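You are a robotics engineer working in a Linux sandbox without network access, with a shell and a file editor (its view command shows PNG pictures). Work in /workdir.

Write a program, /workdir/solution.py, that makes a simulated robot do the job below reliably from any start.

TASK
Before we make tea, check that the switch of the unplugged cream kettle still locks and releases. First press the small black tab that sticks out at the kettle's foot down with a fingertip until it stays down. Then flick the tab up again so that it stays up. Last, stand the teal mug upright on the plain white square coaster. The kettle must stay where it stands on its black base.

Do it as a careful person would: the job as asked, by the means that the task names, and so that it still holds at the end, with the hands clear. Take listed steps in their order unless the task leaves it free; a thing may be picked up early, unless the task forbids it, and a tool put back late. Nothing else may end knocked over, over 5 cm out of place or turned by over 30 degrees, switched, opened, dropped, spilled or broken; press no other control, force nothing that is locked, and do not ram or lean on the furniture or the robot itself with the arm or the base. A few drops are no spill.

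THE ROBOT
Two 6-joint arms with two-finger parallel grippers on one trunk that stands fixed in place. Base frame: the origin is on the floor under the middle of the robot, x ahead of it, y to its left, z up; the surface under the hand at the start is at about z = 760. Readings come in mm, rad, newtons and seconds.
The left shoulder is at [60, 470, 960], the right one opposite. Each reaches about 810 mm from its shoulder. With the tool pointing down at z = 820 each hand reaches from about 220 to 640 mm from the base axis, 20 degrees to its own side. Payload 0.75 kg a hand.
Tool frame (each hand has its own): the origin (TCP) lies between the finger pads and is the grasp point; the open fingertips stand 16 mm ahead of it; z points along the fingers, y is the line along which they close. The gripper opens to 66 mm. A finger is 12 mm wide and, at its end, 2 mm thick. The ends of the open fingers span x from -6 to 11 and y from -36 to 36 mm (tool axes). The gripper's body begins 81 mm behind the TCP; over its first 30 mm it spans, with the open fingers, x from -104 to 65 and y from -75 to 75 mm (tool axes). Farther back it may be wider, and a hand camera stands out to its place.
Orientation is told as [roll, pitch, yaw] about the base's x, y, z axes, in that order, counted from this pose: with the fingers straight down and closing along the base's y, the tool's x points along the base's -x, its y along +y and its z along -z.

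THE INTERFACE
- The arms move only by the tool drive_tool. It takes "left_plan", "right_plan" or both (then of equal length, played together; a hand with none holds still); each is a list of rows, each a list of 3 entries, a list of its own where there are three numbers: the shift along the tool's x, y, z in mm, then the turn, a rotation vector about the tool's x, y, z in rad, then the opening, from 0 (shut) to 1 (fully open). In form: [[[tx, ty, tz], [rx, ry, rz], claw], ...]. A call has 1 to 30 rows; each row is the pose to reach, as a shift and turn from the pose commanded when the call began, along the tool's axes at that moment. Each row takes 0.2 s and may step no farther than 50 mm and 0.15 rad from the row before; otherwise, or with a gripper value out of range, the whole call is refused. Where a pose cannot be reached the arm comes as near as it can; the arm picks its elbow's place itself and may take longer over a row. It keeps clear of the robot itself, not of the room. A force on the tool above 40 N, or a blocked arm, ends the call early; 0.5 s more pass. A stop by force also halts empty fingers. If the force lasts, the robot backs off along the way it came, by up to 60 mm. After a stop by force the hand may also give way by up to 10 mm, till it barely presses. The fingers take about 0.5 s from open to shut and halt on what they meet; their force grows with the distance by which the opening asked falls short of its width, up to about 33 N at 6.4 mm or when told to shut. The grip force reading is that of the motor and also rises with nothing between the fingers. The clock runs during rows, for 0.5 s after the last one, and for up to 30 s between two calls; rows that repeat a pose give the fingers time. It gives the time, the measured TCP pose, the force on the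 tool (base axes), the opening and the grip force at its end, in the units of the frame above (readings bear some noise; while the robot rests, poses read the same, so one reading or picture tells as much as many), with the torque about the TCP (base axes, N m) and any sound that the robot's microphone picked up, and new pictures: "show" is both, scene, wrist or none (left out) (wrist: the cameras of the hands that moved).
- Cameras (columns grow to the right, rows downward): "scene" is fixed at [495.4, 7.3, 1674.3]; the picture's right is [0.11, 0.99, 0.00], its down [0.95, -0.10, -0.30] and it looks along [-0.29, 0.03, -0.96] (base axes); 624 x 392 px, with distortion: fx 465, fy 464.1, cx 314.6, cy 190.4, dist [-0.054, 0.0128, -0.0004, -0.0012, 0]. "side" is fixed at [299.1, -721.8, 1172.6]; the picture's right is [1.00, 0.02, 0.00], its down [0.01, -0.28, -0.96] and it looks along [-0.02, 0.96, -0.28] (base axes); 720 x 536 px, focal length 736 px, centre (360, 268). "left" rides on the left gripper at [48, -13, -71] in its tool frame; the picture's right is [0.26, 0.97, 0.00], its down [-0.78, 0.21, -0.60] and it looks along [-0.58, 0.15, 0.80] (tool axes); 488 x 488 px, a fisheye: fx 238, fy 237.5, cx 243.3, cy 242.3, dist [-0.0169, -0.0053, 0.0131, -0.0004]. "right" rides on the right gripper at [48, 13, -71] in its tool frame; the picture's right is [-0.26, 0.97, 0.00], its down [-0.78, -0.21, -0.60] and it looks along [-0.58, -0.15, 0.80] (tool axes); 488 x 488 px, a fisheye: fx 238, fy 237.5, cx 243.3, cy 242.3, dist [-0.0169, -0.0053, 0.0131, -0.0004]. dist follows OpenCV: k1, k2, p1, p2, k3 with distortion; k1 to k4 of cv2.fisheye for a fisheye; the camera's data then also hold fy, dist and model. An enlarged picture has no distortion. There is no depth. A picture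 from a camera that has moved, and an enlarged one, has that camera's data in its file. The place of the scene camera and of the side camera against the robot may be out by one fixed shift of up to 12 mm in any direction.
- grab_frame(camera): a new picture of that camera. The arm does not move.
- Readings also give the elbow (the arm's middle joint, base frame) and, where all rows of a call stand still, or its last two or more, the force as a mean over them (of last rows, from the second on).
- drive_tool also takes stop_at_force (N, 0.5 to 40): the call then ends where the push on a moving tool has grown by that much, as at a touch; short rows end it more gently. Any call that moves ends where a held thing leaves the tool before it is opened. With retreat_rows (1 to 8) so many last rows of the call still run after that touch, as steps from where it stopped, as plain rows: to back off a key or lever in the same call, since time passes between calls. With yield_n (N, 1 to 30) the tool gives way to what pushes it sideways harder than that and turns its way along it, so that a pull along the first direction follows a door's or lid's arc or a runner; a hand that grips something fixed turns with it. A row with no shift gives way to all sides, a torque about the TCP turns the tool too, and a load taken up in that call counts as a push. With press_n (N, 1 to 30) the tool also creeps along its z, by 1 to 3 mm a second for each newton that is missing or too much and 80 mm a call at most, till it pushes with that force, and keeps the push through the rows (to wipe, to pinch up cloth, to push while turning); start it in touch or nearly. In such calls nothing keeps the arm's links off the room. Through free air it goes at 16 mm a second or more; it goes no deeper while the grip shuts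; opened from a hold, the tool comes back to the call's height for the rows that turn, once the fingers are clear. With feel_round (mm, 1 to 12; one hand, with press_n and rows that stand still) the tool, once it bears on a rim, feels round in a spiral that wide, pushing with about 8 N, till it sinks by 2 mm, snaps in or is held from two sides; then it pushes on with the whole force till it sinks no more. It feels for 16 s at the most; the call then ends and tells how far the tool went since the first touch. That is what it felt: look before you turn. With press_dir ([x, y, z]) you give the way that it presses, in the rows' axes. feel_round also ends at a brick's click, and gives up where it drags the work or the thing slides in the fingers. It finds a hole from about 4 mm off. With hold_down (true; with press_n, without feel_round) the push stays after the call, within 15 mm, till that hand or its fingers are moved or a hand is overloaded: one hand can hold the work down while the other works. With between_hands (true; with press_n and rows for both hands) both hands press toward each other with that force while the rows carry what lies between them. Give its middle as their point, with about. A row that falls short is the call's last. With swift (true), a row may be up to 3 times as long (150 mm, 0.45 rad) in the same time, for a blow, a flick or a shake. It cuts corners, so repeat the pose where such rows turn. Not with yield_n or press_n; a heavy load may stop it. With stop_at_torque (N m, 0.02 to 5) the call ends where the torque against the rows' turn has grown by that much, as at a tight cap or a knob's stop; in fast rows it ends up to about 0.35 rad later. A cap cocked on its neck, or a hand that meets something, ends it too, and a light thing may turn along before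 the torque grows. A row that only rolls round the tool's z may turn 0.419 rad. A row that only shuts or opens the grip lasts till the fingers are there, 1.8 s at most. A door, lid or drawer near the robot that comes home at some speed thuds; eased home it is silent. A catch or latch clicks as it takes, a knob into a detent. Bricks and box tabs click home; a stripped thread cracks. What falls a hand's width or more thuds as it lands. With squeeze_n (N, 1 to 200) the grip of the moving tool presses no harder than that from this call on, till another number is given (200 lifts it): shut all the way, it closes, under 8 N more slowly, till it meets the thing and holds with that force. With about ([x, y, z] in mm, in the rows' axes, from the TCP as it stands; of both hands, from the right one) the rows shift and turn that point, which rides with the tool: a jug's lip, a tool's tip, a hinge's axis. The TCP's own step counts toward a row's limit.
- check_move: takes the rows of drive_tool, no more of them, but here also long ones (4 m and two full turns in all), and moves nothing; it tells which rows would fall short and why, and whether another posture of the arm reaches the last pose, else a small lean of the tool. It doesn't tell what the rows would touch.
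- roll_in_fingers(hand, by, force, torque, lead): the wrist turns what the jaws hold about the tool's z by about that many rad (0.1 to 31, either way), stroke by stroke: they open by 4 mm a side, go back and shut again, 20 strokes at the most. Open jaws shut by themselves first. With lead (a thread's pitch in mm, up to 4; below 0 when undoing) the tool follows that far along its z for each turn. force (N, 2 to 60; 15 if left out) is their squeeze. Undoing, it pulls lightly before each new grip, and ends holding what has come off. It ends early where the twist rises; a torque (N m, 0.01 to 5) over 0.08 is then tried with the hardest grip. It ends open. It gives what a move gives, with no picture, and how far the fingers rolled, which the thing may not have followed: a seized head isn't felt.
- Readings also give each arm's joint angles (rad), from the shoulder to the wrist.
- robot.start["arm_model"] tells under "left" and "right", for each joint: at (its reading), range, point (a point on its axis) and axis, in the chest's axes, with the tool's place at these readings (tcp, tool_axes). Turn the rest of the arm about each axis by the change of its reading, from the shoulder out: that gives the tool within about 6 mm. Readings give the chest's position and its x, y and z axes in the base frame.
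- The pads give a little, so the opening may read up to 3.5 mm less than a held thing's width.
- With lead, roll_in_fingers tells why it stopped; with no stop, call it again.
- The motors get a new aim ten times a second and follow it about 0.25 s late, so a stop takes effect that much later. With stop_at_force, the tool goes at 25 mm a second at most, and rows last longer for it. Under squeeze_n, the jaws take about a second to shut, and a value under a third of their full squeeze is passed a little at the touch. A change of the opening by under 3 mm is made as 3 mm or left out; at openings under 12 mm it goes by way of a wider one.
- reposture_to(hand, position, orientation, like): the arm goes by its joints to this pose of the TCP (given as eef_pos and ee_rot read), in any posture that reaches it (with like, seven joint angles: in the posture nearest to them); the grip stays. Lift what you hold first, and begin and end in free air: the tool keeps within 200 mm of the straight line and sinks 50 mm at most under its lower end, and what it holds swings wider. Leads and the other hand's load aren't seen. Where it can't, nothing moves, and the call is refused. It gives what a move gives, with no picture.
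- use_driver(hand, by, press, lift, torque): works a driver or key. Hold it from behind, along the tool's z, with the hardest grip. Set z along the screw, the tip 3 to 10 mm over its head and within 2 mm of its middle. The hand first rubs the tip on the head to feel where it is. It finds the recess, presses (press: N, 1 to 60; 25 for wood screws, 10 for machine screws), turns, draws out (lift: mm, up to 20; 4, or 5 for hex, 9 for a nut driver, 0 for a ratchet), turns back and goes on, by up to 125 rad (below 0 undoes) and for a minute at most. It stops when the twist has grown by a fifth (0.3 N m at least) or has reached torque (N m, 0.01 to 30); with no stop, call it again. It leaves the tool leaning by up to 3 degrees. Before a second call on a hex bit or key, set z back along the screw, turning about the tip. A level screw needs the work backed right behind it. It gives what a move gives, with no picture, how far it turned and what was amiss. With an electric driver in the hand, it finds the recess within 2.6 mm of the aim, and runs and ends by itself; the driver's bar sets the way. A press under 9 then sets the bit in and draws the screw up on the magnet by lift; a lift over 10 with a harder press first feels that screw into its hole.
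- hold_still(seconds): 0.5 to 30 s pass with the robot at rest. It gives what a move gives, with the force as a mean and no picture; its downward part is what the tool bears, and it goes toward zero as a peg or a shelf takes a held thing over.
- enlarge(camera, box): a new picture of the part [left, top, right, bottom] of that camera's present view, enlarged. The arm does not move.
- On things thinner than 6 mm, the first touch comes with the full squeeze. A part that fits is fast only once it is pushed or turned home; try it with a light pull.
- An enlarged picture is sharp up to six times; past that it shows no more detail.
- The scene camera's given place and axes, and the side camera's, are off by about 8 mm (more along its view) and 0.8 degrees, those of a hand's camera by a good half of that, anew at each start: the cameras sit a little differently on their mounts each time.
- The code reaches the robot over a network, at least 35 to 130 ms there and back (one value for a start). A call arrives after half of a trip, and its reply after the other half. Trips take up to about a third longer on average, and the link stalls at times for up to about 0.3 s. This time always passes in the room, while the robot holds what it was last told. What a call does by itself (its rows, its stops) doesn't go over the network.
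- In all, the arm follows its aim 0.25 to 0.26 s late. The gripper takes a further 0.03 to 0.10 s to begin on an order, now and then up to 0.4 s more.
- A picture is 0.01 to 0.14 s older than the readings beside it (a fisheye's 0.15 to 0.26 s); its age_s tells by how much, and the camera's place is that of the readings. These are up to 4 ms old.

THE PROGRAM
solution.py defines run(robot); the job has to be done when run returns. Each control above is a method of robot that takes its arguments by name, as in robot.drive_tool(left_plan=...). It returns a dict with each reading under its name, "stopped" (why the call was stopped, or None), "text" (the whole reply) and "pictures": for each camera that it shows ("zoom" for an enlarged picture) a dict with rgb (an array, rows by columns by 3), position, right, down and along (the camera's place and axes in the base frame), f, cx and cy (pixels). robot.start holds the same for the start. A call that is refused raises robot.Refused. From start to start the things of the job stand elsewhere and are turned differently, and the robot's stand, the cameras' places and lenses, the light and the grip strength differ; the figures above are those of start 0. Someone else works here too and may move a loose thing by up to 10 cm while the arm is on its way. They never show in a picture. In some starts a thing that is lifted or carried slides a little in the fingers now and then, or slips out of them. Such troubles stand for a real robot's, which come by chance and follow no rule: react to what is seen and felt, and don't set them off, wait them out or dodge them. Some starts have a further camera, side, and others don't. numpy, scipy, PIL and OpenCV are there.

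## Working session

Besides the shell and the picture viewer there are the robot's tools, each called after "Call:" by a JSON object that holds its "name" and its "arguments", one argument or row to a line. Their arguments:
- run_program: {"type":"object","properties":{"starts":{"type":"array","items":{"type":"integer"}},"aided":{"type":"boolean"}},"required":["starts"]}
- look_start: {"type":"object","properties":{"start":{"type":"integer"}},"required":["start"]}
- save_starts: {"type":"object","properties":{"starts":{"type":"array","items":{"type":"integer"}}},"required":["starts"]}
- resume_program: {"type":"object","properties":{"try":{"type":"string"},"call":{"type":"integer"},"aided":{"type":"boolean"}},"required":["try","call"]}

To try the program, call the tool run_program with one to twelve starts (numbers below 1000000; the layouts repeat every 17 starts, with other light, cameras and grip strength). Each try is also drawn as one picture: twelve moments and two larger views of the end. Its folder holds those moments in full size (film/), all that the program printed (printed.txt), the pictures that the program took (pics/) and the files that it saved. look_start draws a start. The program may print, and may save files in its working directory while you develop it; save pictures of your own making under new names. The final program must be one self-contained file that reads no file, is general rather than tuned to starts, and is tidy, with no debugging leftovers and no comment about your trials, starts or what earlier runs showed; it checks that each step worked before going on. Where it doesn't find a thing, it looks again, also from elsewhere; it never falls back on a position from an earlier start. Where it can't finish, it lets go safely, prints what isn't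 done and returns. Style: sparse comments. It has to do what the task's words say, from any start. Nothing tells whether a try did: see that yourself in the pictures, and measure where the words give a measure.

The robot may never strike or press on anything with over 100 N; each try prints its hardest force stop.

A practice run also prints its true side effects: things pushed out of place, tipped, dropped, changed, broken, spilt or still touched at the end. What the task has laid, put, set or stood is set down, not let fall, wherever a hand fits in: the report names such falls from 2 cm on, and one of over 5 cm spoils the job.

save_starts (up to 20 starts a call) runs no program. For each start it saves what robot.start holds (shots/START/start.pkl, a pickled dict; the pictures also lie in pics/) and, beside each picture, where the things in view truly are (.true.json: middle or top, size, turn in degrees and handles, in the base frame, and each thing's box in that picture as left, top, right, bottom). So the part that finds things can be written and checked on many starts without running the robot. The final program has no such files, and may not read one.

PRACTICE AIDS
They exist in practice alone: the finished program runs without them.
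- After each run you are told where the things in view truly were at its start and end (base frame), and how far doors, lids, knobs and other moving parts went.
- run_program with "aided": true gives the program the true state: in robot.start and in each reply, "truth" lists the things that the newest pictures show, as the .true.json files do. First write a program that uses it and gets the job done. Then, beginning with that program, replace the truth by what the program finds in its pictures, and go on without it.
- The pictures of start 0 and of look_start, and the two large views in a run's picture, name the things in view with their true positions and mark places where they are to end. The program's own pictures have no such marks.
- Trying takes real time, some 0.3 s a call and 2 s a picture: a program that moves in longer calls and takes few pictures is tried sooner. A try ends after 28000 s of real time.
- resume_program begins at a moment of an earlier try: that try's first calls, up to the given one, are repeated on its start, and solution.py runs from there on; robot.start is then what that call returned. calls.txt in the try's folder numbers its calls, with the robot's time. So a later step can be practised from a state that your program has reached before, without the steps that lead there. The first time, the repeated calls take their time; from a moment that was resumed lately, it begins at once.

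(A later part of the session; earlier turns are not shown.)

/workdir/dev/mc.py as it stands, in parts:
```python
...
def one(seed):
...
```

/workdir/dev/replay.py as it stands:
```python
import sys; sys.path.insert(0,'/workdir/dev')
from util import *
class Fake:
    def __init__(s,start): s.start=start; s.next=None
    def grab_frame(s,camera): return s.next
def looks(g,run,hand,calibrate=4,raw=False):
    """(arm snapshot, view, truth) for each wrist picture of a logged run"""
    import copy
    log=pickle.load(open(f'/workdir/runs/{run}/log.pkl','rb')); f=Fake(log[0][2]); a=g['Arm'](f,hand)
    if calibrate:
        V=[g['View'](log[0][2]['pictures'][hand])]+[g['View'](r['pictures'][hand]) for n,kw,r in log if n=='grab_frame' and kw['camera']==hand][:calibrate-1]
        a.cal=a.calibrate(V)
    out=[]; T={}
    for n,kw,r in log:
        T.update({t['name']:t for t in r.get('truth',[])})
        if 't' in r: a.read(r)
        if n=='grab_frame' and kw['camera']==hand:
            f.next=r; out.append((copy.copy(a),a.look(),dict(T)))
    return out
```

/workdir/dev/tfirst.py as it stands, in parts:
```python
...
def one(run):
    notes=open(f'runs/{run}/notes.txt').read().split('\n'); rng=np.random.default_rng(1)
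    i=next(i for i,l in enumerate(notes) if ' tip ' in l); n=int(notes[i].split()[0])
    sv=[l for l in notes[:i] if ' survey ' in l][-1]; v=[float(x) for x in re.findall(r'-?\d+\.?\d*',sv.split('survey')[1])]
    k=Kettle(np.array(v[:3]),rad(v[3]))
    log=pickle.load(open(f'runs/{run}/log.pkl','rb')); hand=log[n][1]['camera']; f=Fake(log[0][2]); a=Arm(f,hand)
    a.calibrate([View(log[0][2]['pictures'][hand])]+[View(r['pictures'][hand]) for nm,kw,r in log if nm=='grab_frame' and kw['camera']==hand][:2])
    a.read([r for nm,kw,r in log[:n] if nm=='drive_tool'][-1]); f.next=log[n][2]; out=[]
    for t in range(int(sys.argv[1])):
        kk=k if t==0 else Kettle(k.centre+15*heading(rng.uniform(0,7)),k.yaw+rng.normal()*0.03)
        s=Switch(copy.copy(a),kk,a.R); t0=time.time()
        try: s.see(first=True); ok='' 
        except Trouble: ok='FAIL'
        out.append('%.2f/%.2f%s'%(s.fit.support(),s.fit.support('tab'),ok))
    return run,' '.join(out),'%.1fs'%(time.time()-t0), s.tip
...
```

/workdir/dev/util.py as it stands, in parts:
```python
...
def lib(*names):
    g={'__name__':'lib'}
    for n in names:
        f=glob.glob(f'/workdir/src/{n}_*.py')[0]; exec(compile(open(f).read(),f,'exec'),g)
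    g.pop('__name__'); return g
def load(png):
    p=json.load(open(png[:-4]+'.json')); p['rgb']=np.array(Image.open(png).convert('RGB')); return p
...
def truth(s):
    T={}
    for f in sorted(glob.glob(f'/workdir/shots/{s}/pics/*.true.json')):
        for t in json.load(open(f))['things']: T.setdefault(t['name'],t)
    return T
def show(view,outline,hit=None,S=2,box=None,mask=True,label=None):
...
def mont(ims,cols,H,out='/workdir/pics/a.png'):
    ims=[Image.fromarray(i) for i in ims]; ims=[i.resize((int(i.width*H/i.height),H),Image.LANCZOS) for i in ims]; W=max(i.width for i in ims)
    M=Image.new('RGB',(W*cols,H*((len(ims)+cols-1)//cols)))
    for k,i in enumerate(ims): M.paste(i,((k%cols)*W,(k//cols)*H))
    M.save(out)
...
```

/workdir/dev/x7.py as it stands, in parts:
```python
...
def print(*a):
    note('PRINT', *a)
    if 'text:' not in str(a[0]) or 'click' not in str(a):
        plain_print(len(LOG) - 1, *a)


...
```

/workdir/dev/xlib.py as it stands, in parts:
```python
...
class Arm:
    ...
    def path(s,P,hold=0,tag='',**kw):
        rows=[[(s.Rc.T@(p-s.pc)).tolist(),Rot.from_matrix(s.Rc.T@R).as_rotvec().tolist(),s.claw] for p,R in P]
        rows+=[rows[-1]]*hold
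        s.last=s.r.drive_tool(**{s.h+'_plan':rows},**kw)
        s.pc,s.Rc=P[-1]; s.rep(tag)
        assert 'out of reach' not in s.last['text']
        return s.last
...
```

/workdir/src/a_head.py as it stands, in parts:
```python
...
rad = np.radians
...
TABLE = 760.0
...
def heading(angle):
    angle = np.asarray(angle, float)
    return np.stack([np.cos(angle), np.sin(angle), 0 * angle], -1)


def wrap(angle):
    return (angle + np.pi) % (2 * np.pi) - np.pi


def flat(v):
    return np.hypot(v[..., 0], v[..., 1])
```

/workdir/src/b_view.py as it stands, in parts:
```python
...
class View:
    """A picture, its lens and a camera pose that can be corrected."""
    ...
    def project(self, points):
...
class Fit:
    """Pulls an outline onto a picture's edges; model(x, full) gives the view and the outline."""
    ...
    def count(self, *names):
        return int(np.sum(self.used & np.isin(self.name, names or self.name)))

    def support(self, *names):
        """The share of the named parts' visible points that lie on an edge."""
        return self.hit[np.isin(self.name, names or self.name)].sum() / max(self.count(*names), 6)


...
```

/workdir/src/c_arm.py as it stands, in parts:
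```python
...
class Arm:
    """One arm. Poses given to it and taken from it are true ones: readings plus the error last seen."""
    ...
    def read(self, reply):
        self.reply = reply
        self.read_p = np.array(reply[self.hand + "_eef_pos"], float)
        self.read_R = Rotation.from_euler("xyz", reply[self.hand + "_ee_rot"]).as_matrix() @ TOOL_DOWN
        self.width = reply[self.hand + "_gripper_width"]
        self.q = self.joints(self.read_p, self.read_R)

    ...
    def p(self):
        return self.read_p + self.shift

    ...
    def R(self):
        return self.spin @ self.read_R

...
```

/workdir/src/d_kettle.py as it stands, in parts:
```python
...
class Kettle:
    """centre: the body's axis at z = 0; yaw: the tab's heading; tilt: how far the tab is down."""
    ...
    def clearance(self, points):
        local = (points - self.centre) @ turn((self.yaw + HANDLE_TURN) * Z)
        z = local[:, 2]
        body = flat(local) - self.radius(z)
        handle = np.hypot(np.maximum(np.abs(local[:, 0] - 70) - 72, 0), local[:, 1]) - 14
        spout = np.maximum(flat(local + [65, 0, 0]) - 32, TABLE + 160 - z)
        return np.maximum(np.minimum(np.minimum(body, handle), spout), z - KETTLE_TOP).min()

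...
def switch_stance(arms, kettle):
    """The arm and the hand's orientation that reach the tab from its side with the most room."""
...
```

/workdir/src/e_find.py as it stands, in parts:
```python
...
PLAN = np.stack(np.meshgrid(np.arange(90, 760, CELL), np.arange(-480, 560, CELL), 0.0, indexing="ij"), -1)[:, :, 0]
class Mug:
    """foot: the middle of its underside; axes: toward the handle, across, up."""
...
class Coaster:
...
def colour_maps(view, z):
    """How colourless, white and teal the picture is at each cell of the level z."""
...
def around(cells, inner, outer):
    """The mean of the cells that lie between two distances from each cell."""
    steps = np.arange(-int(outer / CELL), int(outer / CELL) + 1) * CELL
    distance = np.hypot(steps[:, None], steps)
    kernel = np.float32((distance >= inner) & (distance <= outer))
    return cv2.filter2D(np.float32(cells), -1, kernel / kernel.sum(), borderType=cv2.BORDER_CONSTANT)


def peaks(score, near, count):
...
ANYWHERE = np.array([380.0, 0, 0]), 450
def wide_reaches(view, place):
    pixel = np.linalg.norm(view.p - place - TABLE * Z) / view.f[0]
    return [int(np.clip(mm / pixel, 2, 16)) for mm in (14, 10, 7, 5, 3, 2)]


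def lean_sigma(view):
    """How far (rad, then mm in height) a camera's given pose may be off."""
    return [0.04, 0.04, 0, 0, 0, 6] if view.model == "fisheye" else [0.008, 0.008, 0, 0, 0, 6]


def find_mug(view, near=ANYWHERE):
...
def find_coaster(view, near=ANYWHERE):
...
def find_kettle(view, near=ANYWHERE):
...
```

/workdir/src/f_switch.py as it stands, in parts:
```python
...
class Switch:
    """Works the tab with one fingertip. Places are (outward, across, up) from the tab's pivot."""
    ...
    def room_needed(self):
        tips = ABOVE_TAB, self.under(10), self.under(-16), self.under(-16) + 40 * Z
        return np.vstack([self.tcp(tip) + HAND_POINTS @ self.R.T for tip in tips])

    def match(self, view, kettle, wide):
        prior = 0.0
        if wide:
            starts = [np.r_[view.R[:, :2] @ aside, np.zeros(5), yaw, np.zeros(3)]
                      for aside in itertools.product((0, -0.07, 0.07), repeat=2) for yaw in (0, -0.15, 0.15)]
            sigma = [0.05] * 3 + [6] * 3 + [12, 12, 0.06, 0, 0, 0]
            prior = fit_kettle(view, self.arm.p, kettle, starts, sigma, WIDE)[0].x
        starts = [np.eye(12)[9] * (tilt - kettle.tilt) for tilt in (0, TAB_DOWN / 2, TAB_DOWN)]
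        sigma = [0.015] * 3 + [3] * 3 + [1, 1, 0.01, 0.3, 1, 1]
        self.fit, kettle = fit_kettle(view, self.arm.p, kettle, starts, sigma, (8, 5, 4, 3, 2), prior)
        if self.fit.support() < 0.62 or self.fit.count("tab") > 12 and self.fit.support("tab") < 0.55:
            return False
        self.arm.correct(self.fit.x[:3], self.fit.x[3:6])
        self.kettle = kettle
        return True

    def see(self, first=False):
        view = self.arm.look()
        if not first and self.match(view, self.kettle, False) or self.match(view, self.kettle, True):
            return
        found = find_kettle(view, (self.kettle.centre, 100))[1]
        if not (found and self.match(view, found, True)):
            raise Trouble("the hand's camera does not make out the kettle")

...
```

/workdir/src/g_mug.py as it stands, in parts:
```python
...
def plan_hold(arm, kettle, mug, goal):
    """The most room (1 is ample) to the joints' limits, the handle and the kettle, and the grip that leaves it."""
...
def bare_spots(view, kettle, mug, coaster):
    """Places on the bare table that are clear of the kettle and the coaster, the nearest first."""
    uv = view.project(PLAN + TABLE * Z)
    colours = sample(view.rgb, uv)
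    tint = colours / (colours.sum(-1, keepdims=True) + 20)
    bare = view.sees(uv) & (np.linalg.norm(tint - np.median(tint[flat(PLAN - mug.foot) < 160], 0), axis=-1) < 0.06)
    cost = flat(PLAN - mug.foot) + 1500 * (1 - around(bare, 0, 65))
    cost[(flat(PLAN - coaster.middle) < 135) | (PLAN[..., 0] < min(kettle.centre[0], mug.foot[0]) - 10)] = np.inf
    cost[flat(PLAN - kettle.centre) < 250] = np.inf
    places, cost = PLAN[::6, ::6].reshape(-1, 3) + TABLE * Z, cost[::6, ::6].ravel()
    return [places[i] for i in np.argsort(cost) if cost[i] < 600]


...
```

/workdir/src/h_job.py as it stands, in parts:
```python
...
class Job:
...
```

```bash
cd /workdir && python - <<'EOF'
def sub(path, old, new):
    s = open(path).read()
    assert s.count(old) == 1, (path, old, s.count(old))
    open(path, 'w').write(s.replace(old, new))
sub('src/f_switch.py', '''    def match(self, view, kettle, wide):
        prior = 0.0
        if wide:
            starts = [np.r_[view.R[:, :2] @ aside, np.zeros(5), yaw, np.zeros(3)]
                      for aside in itertools.product((0, -0.07, 0.07), repeat=2) for yaw in (0, -0.15, 0.15)]
''', '''    def match(self, view, kettle, spread):
        """Fits the kettle to the picture, first searching this far (rad) around where it should be."""
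        prior = 0.0
        if spread:
            starts = [spread * np.r_[view.R[:, :2] @ (right, down), np.zeros(5), 2 * yaw, np.zeros(3)]
                      for right, down, yaw in itertools.product((0, -1, 1), repeat=3)]
''')
sub('src/f_switch.py', '''        if not first and self.match(view, self.kettle, False) or self.match(view, self.kettle, True):
            return
        found = find_kettle(view, (self.kettle.centre, 100))[1]
        if not (found and self.match(view, found, True)):
''', '''        if any(self.match(view, self.kettle, spread) for spread in ((0.07, 0.14) if first else (0, 0.07))):
            return
        found = find_kettle(view, (self.kettle.centre, 100))[1]
        if not (found and self.match(view, found, 0.07)):
''')
EOF
sed -i 's/k.centre+15\*heading/k.centre+25*heading/; s/for t in range(int(sys.argv\[1\]))/for t in range(1,1+int(sys.argv[1]))/' dev/tfirst.py
OMP_NUM_THREADS=1 timeout 560 python dev/tfirst.py 4 '013_|014_' | cut -c1-90
cat > dev/mc1.py <<'EOF'
import sys; sys.path.insert(0,'/workdir/dev')
import mc; from mc import *
mc.MODE='own'
inner=Job.set_mug_aside
def f(s,room):
    sp=bare_spots(s.view,s.kettle,s.mug,s.coaster); ok=[p for p in sp if Mug(p).clearance(room)>50]
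    sys.stderr.write(f'aside {s.mug.foot} k {s.kettle.centre} clearance {s.mug.clearance(room):.0f} spots {len(sp)} {len(ok)} {[(p[:2],round(plan_hold(s.carrier,s.kettle,s.mug,p)[0],2)) for p in ok[:5]]}\n'); return inner(s,room)
Job.set_mug_aside=f
print(one(int(sys.argv[1])))
EOF
python dev/mc1.py 1169 2>&1 | cut -c1-400 | sed -n '1,2p;$p'
```

```text
013_start111 0.88/0.80 0.88/0.80 0.88/0.80 0.88/0.80 5.3s [   7.63 -164.87  146.42]
013_start112 0.88/0.82 0.89/0.82 0.88/0.82 0.90/0.83 5.7s [  53.62 -178.69  141.4 ]
013_start113 0.89/0.82 0.91/0.82 0.89/0.82 0.90/0.82 12.2s [  76.46 -152.07  156.94]
013_start116 0.93/0.86 0.92/0.86 0.92/0.86 0.92/0.86 4.0s [  48.77 -161.03  175.86]
013_start117 0.92/0.83 0.91/0.83 0.93/0.83 0.92/0.83 6.0s [  34.03 -182.87  175.17]
013_start118 0.94/0.90 0.95/0.90 0.96/0.90 0.94/0.90 4.5s [  49.07 -164.02  173.44]
013_start126 0.91/0.87 0.90/0.87 0.91/0.87 0.90/0.87 12.4s [  65.93 -127.3   154.56]
013_start131 0.88/0.85 0.89/0.85 0.88/0.85 0.88/0.85 5.1s [  15.45 -176.98  171.93]
013_start132 0.87/0.99 0.87/0.99 0.87/0.99 0.88/0.99 5.7s [103.8  -18.98 141.57]
013_start133 0.93/1.00 0.92/1.00 0.94/1.00 0.92/1.00 5.4s [ 97.22 -77.71 144.13]
013_start134 0.93/0.89 0.92/0.89 0.93/0.89 0.91/0.89 6.1s [  33.8  -190.28  175.67]
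013_start135 0.96/0.98 0.97/0.98 0.97/0.98 0.97/0.98 4.4s [  73.55 -167.02  141.69]
014_start126 0.92/0.87 0.86/0.88 0.92/0.87 0.93/0.87 11.7s [  65.49 -125.83  154.33]
014_start140 0.94/0.91 0.95/0.91 0.94/0.91 0.94/0.91 6.8s [   7.98 -179.36  169.03]
014_start141 0.92/0.87 0.91/0.87 0.92/0.87 0.92/0.87 6.9s [  22.25 -178.73  164.86]
014_start142 0.93/0.87 0.93/0.87 0.94/0.87 0.93/0.87 6.7s [  15.47 -186.55  166.12]
014_start145 0.92/0.87 0.92/0.87 0.92/0.87 0.92/0.87 6.5s [  12.51 -152.33  144.72]
014_start146 0.90/0.82 0.91/0.82 0.91/0.82 0.92/0.82 6.4s [  28.51 -182.81  143.31]
014_start148 0.88/0.81 0.88/0.81 0.88/0.81 0.89/0.81 6.4s [  24.66 -182.89  171.32]
014_start150 0.93/0.99 0.91/0.99 0.93/0.99 0.90/0.99 6.0s [ 92.76 -89.23 145.46]
aside [457.41 -96.99 760.  ] k [394.44 146.92   0.  ] clearance -39 spots 0 0 []
aside [457.85 -96.73 760.  ] k [394.44 146.92   0.  ] clearance -39 spots 0 0 []
(1169, 13, 'k [400. 170.] m [462. -74.] -104 c [ 331. -184.] to [558. -51.]', ['the mug is in the way of the tab and cannot be set aside', 'not done: press the tab down; flick the tab up; stand the mug on the coaster'], {'hand-kettle': (18, 'prepare'), 'arm-kettle': (167, 'prepare'), 'hand-tab': (220, 'prepare'), 'hand-mug': (166, 'prepare'), 'hand-table': (261, 'prepare')})
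```

```bash
cd /workdir && cat > dev/tspot.py <<'EOF'
import sys,re; sys.path.insert(0,'dev')
from replay import *
g=lib('a','b','c','d','e','f','g','h'); globals().update(g); ims=[]; N=[]
for f in sorted(glob.glob('runs/01[1-4]*/notes.txt')):
    l=next(l for l in open(f) if ' survey ' in l); n=int(l.split()[0]); v=[float(x) for x in re.findall(r'-?\d+\.?\d*',l.split('survey')[1])]
    log=pickle.load(open(f.replace('notes.txt','log.pkl'),'rb')); pics=log[n][2]['pictures']
    if 'scene' not in pics: print(f,'not scene',list(pics)); continue
    view=View(pics['scene']); k=Kettle(np.array(v[:3]),rad(v[3])); m=Mug(np.array(v[4:7])); c=Coaster(np.array(v[7:10]),0)
    fk=Fake(log[0][2]); arm,R=switch_stance((Arm(fk,'left'),Arm(fk,'right')),k); room=Switch(arm,k,R).room_needed()
    sp=bare_spots(view,k,m,c); ok=[p for p in sp if Mug(p).clearance(room)>50]; s=int(f.split('start')[1].split('/')[0])
    N.append((s,s%17,len(sp),len(ok),round(m.clearance(room))))
    if s in (108,110,132,115):
        im=np.clip(view.rgb,0,255).astype(np.uint8)
        for i,p in list(enumerate(ok))[::-1]: cv2.circle(im,tuple(int(a) for a in view.project(p)),3 if i==0 else 1,(255,255,0) if i==0 else (0,255,0) if i<30 else (0,0,255),-1)
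        ims.append(im)
print(N); mont(ims,2,392)
EOF
python dev/tspot.py
```

```text
runs/013_start134/notes.txt not scene ['side']
[(18, 1, 185, 170, 21), (20, 3, 168, 168, 65), (22, 5, 196, 195, 95), (25, 8, 127, 97, -30), (26, 9, 163, 156, 105), (27, 10, 178, 161, 48), (28, 11, 153, 153, 53), (31, 14, 210, 187, 39), (101, 16, 208, 201, 40), (102, 0, 224, 196, 61), (103, 1, 199, 180, 22), (104, 2, 217, 193, 56), (105, 3, 166, 165, 81), (106, 4, 186, 155, 65), (107, 5, 175, 175, 105), (108, 6, 259, 212, -46), (109, 7, 148, 130, 46), (110, 8, 255, 228, -43), (114, 12, 140, 134, 46), (115, 13, 178, 158, -34), (111, 9, 215, 200, 106), (112, 10, 232, 211, 42), (113, 11, 96, 96, 54), (116, 14, 199, 176, 34), (117, 15, 226, 191, 84), (118, 16, 178, 171, 37), (126, 7, 218, 203, 46), (131, 12, 217, 216, 50), (132, 13, 160, 141, -44), (133, 14, 192, 165, 39), (135, 16, 204, 197, 41), (126, 7, 218, 203, 46), (140, 4, 125, 117, 65), (141, 5, 178, 178, 107), (142, 6, 208, 162, -50), (145, 9, 179, 166, 100), (146, 10, 216, 195, 44), (148, 12, 117, 115, 54), (150, 14, 200, 170, 38)]
```

View /workdir/pics/a.png

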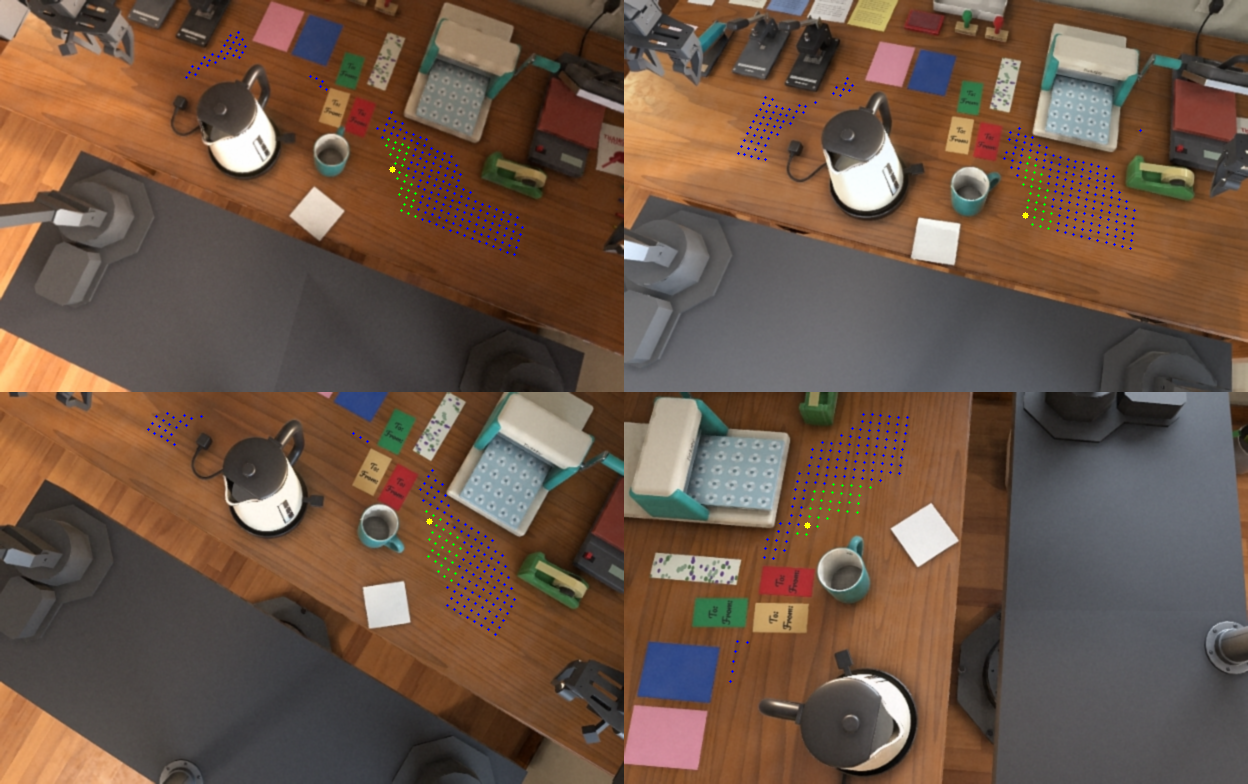

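```bash
cd /workdir && sed -i 's/around(bare, 0, 65)/around(bare, 0, 80)/' src/g_mug.py && cat > dev/tq.py <<'EOF'
import sys,re; sys.path.insert(0,'dev')
from replay import *
from multiprocessing import Pool
g=lib('a','b','c','d','e'); globals().update(g)
def one(f):
    log=pickle.load(open(f,'rb')); s=int(f.split('start')[1].split('/')[0]); T=truth(s%17)
    pic=next((r['pictures']['scene'] for n,kw,r in log if n=='grab_frame' and kw['camera']=='scene'),None)
    if pic is None: return None
    v=View(pic); (a,k,_),(b,m,_),(c,co,_)=find_kettle(v),find_mug(v),find_coaster(v); y=rad(T['mug']['yaw'])
    e=[flat(k.centre-T['kettle base']['centre']) if k else -1,flat(m.foot-T['mug']['centre']+19*heading(y)) if m else -1,flat(co.middle-T['blank coaster']['centre']) if co else -1]
    return s,np.round([a,b,c],2),np.round(e),round(np.degrees(wrap(k.yaw-rad(295)))) if k else None
if __name__=='__main__':
    R=[r for r in Pool(2).map(one,sorted(glob.glob('runs/%s*/log.pkl'%sys.argv[1]))) if r]
    for r in R:
        if r[1].min()<.75 or r[2].max()>30 or abs(r[3] or 0)>3: print(*r)
    print(len(R),np.min([r[1] for r in R],0),np.max([r[2] for r in R],0))
EOF
OMP_NUM_THREADS=1 python dev/tq.py '01[1-5]'
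```

```text
22 [0.73 1.   1.  ] [ 4. 15. 10.] 1
25 [0.71 0.79 1.  ] [12.  6. 10.] 0
102 [0.81 0.68 1.  ] [9. 5. 7.] 0
105 [0.78 0.71 1.  ] [17. 15. 17.] 1
112 [0.89 0.62 1.  ] [23. 22. 20.] 0
113 [0.69 0.92 1.  ] [15. 12. 15.] -1
118 [0.92 0.94 1.  ] [26. 34. 29.] 0
126 [0.71 0.85 1.  ] [18. 25. 20.] 1
133 [0.73 0.83 1.  ] [4. 1. 2.] -1
134 [0.   0.92 1.  ] [-1. 19. 20.] None
126 [0.7  0.85 1.  ] [18. 25. 20.] 1
141 [0.79 0.65 1.  ] [15. 19. 16.] 0
142 [0.71 0.73 1.  ] [5. 9. 6.] 0
153 [0.   0.85 1.  ] [-1. 32. 32.] None
160 [0.73 0.84 1.  ] [16. 12. 15.] 0
45 [0.   0.62 0.97] [26. 34. 32.]
```

```bash
cd /workdir && cat > dev/tq2.py <<'EOF'
import sys,re; sys.path.insert(0,'dev')
from replay import *
g=lib('a','b','c','d','e'); globals().update(g); ims=[]
for run in sys.argv[1:]:
    log=pickle.load(open(f'runs/{run}/log.pkl','rb'))
    v=View(next(r['pictures']['scene'] for n,kw,r in log if n=='grab_frame' and kw['camera']=='scene'))
    plain, white, _ = colour_maps(v, TABLE + 12)
    score = (around(plain, 0, 86) - 0.8 * around(plain, 93, 104)) * around(colour_maps(v, TABLE + 212)[0], 0, 58)
    P=list(peaks(score * np.clip(around(white, 0, 110) * 20, 0, 1), ANYWHERE, 4)); print(run,P,truth(int(run.split('start')[1])%17)['kettle base']['centre'])
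    im=np.clip(v.rgb,0,255).astype(np.uint8)
    for p in P: cv2.circle(im,tuple(int(a) for a in v.project(p+TABLE*Z)),3,(0,255,0),-1)
    ims.append(im)
mont(ims,2,392)
EOF
python dev/tq2.py 013_start134 015_start153
```

```text
013_start134 [array([363., 258.,   0.]), array([342., 261.,   0.]), array([159., 114.,   0.]), array([150., 132.,   0.])] [350.0, 270.0, 771.0]
015_start153 [array([ 657., -165.,    0.]), array([ 168., -396.,    0.]), array([168., -72.,   0.]), array([165., 102.,   0.])] [350.0, 270.0, 771.0]
```

View /workdir/pics/a.png

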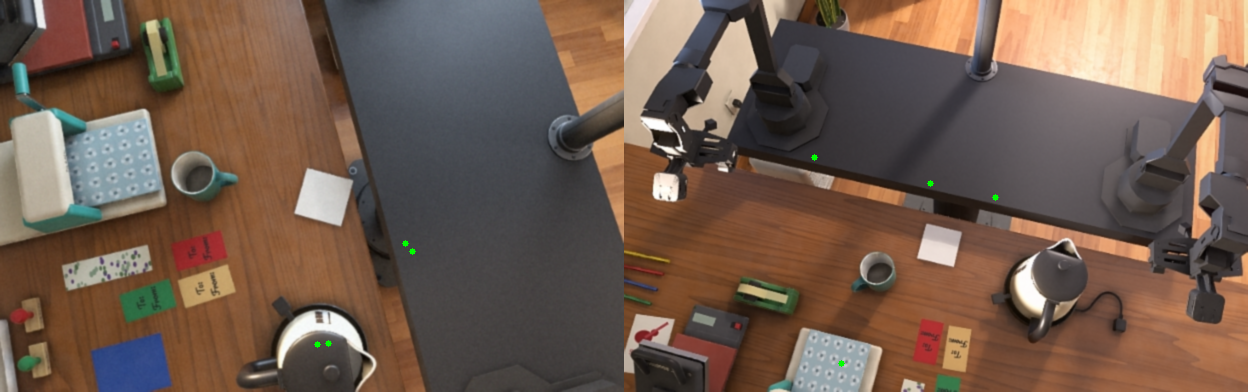

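```bash
cd /workdir && cat > dev/tq3.py <<'EOF'
import sys,re; sys.path.insert(0,'dev')
from replay import *
g=lib('a','b','c','d','e'); globals().update(g); ims=[]
for run in sys.argv[1:]:
    log=pickle.load(open(f'runs/{run}/log.pkl','rb')); K=np.array(truth(int(run.split('start')[1])%17)['kettle base']['centre'])
    view=View(next(r['pictures']['scene'] for n,kw,r in log if n=='grab_frame' and kw['camera']=='scene'))
    plain, white, _ = colour_maps(view, TABLE + 12)
    score = (around(plain, 0, 86) - 0.8 * around(plain, 93, 104)) * around(colour_maps(view, TABLE + 212)[0], 0, 58)* np.clip(around(white, 0, 110) * 20, 0, 1)
    best=None
    for i,place in enumerate(peaks(score, ANYWHERE, 60)):
        if flat(place-K)>60: continue
        def model(x, full):
            moved = view.moved(x[:3], x[3:6], place + TABLE * Z)
            outline = Kettle(place + [x[6], x[7], 0], 0).outline(moved.p, full)
            outline.used &= np.isin(outline.name, ("base", "foot", "body"))
            return moved, outline
        fit = Fit(model, np.zeros(8), lean_sigma(view) + [15, 15], wide_reaches(view, place)); best=best or fit
        print(run,i,place,'%.2f'%score.ravel()[np.argmin(flat(PLAN-place))],'%.2f'%fit.support(),fit.count(),place[:2]+fit.x[6:],wide_reaches(view,place))
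    ims+= [show(best.view,best.outline,best.hit,S=4,box='auto'),cv2.cvtColor(np.uint8(plain*255),cv2.COLOR_GRAY2RGB)]
mont(ims,4,330)
EOF
python dev/tq3.py 013_start134 015_start153
```

```text
013_start134 0 [363. 258.   0.] 0.62 0.34 99 [358.79 259.89] [7, 5, 3, 2, 2, 2]
013_start134 1 [342. 261.   0.] 0.59 0.21 100 [347.63 268.62] [7, 5, 3, 2, 2, 2]
013_start134 5 [354. 240.   0.] 0.50 0.22 92 [355.16 231.17] [7, 5, 3, 2, 2, 2]
013_start134 8 [381. 249.   0.] 0.50 0.13 96 [385.79 244.89] [7, 5, 3, 2, 2, 2]
013_start134 9 [357. 279.   0.] 0.49 0.46 100 [364.04 274.7 ] [7, 5, 3, 2, 2, 2]
013_start134 42 [372. 231.   0.] 0.39 0.08 95 [374.62 239.16] [7, 5, 3, 2, 2, 2]
013_start134 49 [321. 261.   0.] 0.38 0.11 99 [315.05 261.12] [7, 5, 3, 2, 2, 2]
013_start134 50 [381. 270.   0.] 0.38 0.34 101 [368.65 273.74] [7, 5, 3, 2, 2, 2]
013_start134 56 [354. 219.   0.] 0.37 0.21 86 [347.91 217.45] [7, 5, 3, 2, 2, 2]
015_start153 6 [369. 261.   0.] 0.51 0.87 110 [375.93 256.58] [5, 3, 2, 2, 2, 2]
015_start153 13 [396. 249.   0.] 0.48 0.84 110 [376.34 256.53] [5, 3, 2, 2, 2, 2]
015_start153 25 [351. 273.   0.] 0.44 0.39 110 [358.62 264.53] [5, 3, 2, 2, 2, 2]
015_start153 34 [351. 252.   0.] 0.41 0.20 112 [354.4  256.64] [5, 3, 2, 2, 2, 2]
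015_start153 55 [387. 270.   0.] 0.38 0.21 110 [387.72 272.3 ] [5, 3, 2, 2, 2, 2]
```

View /workdir/pics/a.png

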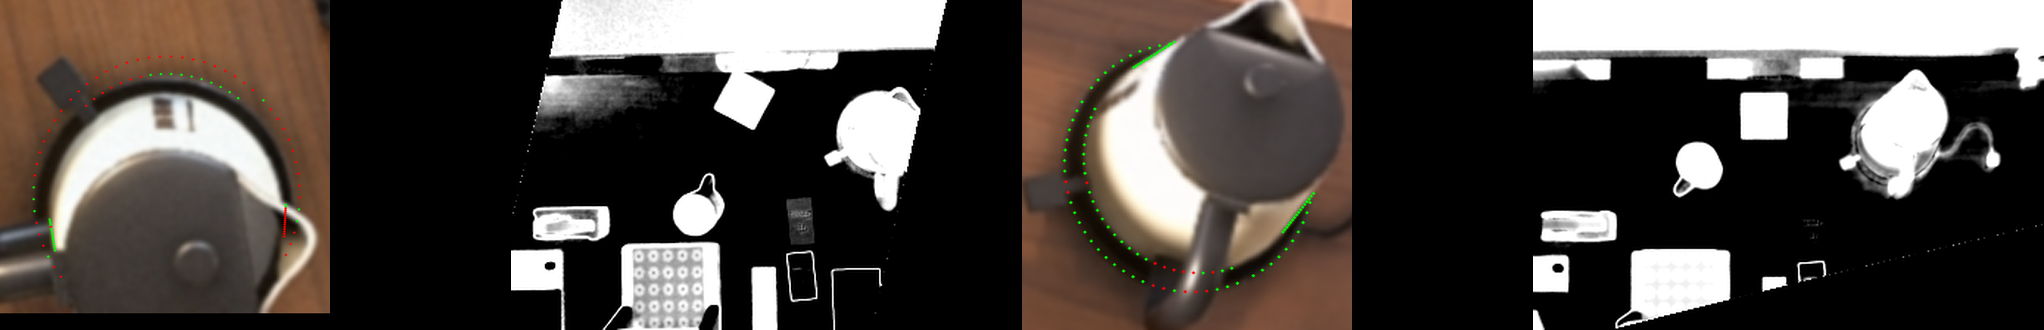

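```bash
cd /workdir && ls . src dev && wc -l src/* && cat dev/build.sh && cat src/a_head.py src/b_*.py
```

```text
.:
__pycache__
dev
keep
pics
runs
shots
solution.py
src
start0
summ.py

dev:
build.sh
cam.py
clear.py
f1.py
f2.py
fing.py
fr.py
fr2.py
fr3.py
fr4.py
fr5.py
hb.py
kin.py
kshape.py
kshape2.py
mc.py
mc1.py
mc_own.txt
mont.py
mshape.py
ov.py
plan.py
plan2.py
plan3.py
replay.py
srch.py
st.py
starts.pkl
sum.py
tcal.py
tfind.py
tfirst.py
theld.py
tq.py
tq2.py
tq3.py
trace.py
tspot.py
util.py
vf.py
vp.py
worst.py
x1.py
x2.py
x3.py
x4.py
x5.py
x6.py
x7.py
x8.py
xlib.py

src:
a_head.py
b_view.py
c_arm.py
d_kettle.py
e_find.py
f_switch.py
g_mug.py
h_job.py
   47 src/a_head.py
  171 src/b_view.py
  194 src/c_arm.py
  159 src/d_kettle.py
  194 src/e_find.py
  109 src/f_switch.py
  248 src/g_mug.py
  138 src/h_job.py
 1260 total
#!/bin/bash
# build.sh parts... : letters are src parts, anything else is a file
cd /workdir; : > solution.py
for p in "$@"; do if [ ${#p} = 1 ]; then cat src/${p}_*.py; else cat $p; fi >> solution.py; done
python -m py_compile solution.py
"""Work the kettle's switch down and up with a fingertip, then stand the mug on the coaster.

The fixed cameras give rough places. The hands' readings are several degrees off, so all
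close work is steered by fitting outlines of the things to the hand's own picture.
"""
import copy
import itertools

import cv2
import numpy as np
from scipy.spatial.transform import Rotation

rad = np.radians
X, Y, Z = np.eye(3)
ORIGIN = np.zeros(3)
TABLE = 760.0


class Trouble(Exception):
    pass


def unit(v):
    return v / (np.linalg.norm(v, axis=-1, keepdims=True) + 1e-12)


def turn(rotvec):
    return cv2.Rodrigues(np.asarray(rotvec, float))[0]


def rotvec(R):
    return Rotation.from_matrix(R).as_rotvec()


def heading(angle):
    angle = np.asarray(angle, float)
    return np.stack([np.cos(angle), np.sin(angle), 0 * angle], -1)


def wrap(angle):
    return (angle + np.pi) % (2 * np.pi) - np.pi


def flat(v):
    return np.hypot(v[..., 0], v[..., 1])


# ---------------------------------------------------------------- pictures and outline fitting

# Kinds of edge: which of the planes (warm, blue, teal, brown) may rise across them.
GREY, WHITE, TEAL, BROWN, PALE = range(5)
RISES = np.array([[1, 0, 0, 1], [0, 1, 0, 0], [0, 0, 1, 0], [0, 0, 0, 1], [0, 1, 0, 1]], np.float32)
WIDE = 14, 10, 7, 5, 4, 3, 2


class View:
    """A picture, its lens and a camera pose that can be corrected."""

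    def __init__(self, pic):
        self.p = np.array(pic["position"], float)
        u, _, v = np.linalg.svd(np.array([pic["right"], pic["down"], pic["along"]], float).T)
        self.R = u @ v
        self.f = np.array([pic["f"], pic.get("fy", pic["f"])])
        self.c = np.array([pic["cx"], pic["cy"]])
        self.model = pic.get("model")
        self.k = np.array(pic.get("dist", np.zeros(5)), float)
        self.rgb = cv2.GaussianBlur(np.asarray(pic["rgb"])[..., :3].astype(np.float32), (0, 0), 0.7)
        r, g, b = np.moveaxis(self.rgb, -1, 0)
        teal = (g + b - 2 * r) / (r + g + b + 60)
        self.planes = np.dstack([np.sqrt(np.clip(2 * r - b, 0, 300) + 10) / 12, np.sqrt(b + 10) / 9, teal, -teal])
        self.clear = np.ones(r.shape, np.uint8)
        if self.model == "fisheye":
            lit = cv2.morphologyEx(np.uint8(self.rgb.max(2) > 12), cv2.MORPH_CLOSE, np.ones((5, 5)))
            self.clear[:] = 0
            cv2.fillConvexPoly(self.clear, cv2.convexHull(cv2.findNonZero(lit)), 1)
            self.clear = cv2.erode(self.clear, np.ones((13, 13)))

    def moved(self, spin, shift, about):
        other = copy.copy(self)
        R = turn(spin)
        other.p, other.R = about + R @ (self.p - about) + shift, R @ self.R
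        return other

    def project(self, points):
        q = (points - self.p) @ self.R
        k = self.k
        if self.model == "fisheye":
            r = flat(q) + 1e-9
            t = np.minimum(np.arctan2(r, q[..., 2]), 1.5)
            s = t * t
            xy = q[..., :2] * (t * (1 + s * (k[0] + s * (k[1] + s * (k[2] + s * k[3])))) / r)[..., None]
        else:
            xy = np.clip(q[..., :2] / np.maximum(q[..., 2:], 1e-3), -3, 3)
            x, y = xy[..., 0], xy[..., 1]
            s = x * x + y * y
            g = 1 + s * (k[0] + s * (k[1] + s * k[4]))
            xy = np.stack([x * g + 2 * k[2] * x * y + k[3] * (s + 2 * x * x),
                           y * g + 2 * k[3] * x * y + k[2] * (s + 2 * y * y)], -1)
        return xy * self.f + self.c

    def on_level(self, uv, z):
        """The points at height z that show at these pixels."""
        seen = (np.asarray(uv, float) - self.c) / self.f
        xy = seen.copy()
        for _ in range(12):
            size = flat(xy)[..., None] + 1e-9
            if self.model == "fisheye":
                ray = np.concatenate([xy * np.sin(size) / size, np.cos(size)], -1) @ self.R.T
            else:
                ray = np.concatenate([xy, np.ones_like(size)], -1) @ self.R.T
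            xy += seen - (self.project(self.p + ray) - self.c) / self.f
        return self.p + ray * (z - self.p[2]) / np.minimum(ray[..., 2:], -1e-3)

    def sees(self, uv):
        return sample(self.clear, uv, cv2.INTER_NEAREST) > 0

    def hide(self, points, margin=4):
        hull = cv2.convexHull(np.int32(self.project(points)))
        cv2.fillConvexPoly(self.clear, hull, 0)
        cv2.polylines(self.clear, [hull], True, 0, 2 * margin)


def sample(image, uv, how=cv2.INTER_LINEAR):
    at = np.float32(uv).reshape(-1, 2)
    count = len(at)
    at = np.vstack([at, np.zeros((-count % 512 or 512, 2), np.float32)]).reshape(-1, 512, 2)
    got = cv2.remap(image, at, None, how, borderMode=cv2.BORDER_CONSTANT)
    return got.reshape((-1,) + image.shape[2:])[:count].reshape(uv.shape[:-1] + image.shape[2:])


class Outline:
    """Edge points, each with a tangent and the side toward which its kind of edge rises."""

    def __init__(self):
        self.parts = []

    def add(self, name, kind, points, tangent, high, used=True):
        n = len(points)
        self.parts.append((points, np.broadcast_to(tangent, (n, 3)), np.broadcast_to(high, (n, 3)),
                           np.broadcast_to(used, n), np.full(n, kind), np.full(n, name)))

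    def line(self, name, kind, a, b, high, count, used=True):
        s = (np.arange(count)[:, None] + 0.5) / count
        self.add(name, kind, a + s * (b - a), unit(b - a), high, used)

    def done(self):
        self.points, self.tangent, self.high, self.used, self.kind, self.name = (
            np.concatenate(column) for column in zip(*self.parts))
        return self

    def in_picture(self, view):
        uv = view.project(self.points)
        along = unit(view.project(self.points + 0.1 * self.tangent) - uv)
        normal = along[:, ::-1] * [1, -1]
        side = np.sum(normal * (view.project(self.points + 0.1 * self.high) - uv), 1)
        return uv, normal * np.where(side < 0, -1, 1)[:, None]


def find_edges(view, uv, normal, kind, reach):
    """Offset and strength of the best rising edge along each normal."""
    steps = np.arange(-reach - 1.5, reach + 1.6, 0.5)
    at = uv[:, None] + steps[:, None] * normal[:, None]
    rows = np.arange(len(uv))
    profile = sample(view.planes, at) * RISES[kind][:, None]
    clear = view.sees(at)
    rise = (profile[:, 4:] - profile[:, :-4]).max(2) * (clear[:, 4:] & clear[:, :-4])
    steps = steps[3:-3]
    peak = (rise[:, 1:-1] >= rise[:, :-2]) & (rise[:, 1:-1] >= rise[:, 2:])
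    best = np.argmax(peak * rise[:, 1:-1] * np.exp(-0.5 * (steps / reach) ** 2), 1)
    a, b, c = (rise[rows, best + i] for i in range(3))
    offset = steps[best] + np.clip(0.25 * (c - a) / np.maximum(2 * b - a - c, 1e-6), -0.25, 0.25)
    return offset, b * peak[rows, best]


class Fit:
    """Pulls an outline onto a picture's edges; model(x, full) gives the view and the outline."""

    def __init__(self, model, x, sigma, reaches, prior=None):
        x, sigma = np.array(x, float), np.array(sigma, float)
        prior = x.copy() if prior is None else np.array(prior, float)
        free = np.flatnonzero(sigma)
        for reach in reaches:
            view, outline = model(x, True)
            uv, normal = outline.in_picture(view)
            used = outline.used & view.sees(uv)
            offset, rise = find_edges(view, uv, normal, outline.kind, reach)
            trust = used * np.clip((rise - 0.03) / 0.08, 0, 1)
            J = np.empty((len(uv), len(free)))
            for column, i in enumerate(free):
                near = x.copy()
                near[i] += 1e-3 * sigma[i]
                v, o = model(near, False)
                J[:, column] = 1e3 * np.sum((v.project(o.points) - uv) * normal, 1)
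            step = np.zeros(len(free))
            pull = (prior - x)[free] / sigma[free]
            for spread in np.maximum(0.6, reach * np.array([0.6, 0.4, 0.25, 0.25])):
                w = trust / (1 + ((offset - J @ step) / spread) ** 2) ** 2 / max(1.0, spread ** 2)
                H = J.T @ (J * w[:, None]) + np.eye(len(free))
                step = np.linalg.solve(H, J.T @ (w * offset) + pull)
            x[free] += step * sigma[free]
        self.x, self.name, self.used = x, outline.name, used
        self.hit = trust * (np.abs(offset - J @ step) < 1.2)
        self.view, self.outline = model(x, True)

    def count(self, *names):
        return int(np.sum(self.used & np.isin(self.name, names or self.name)))

    def support(self, *names):
        """The share of the named parts' visible points that lie on an edge."""
        return self.hit[np.isin(self.name, names or self.name)].sum() / max(self.count(*names), 6)


def best_fit(model, starts, sigma, reaches=WIDE, prior=0.0):
    """The best of several fits that begin at these offsets from the prior."""
    prior = np.zeros(len(sigma)) + prior
    return max((Fit(model, prior + start, sigma, reaches, prior) for start in starts), key=lambda fit: fit.hit.sum())
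```

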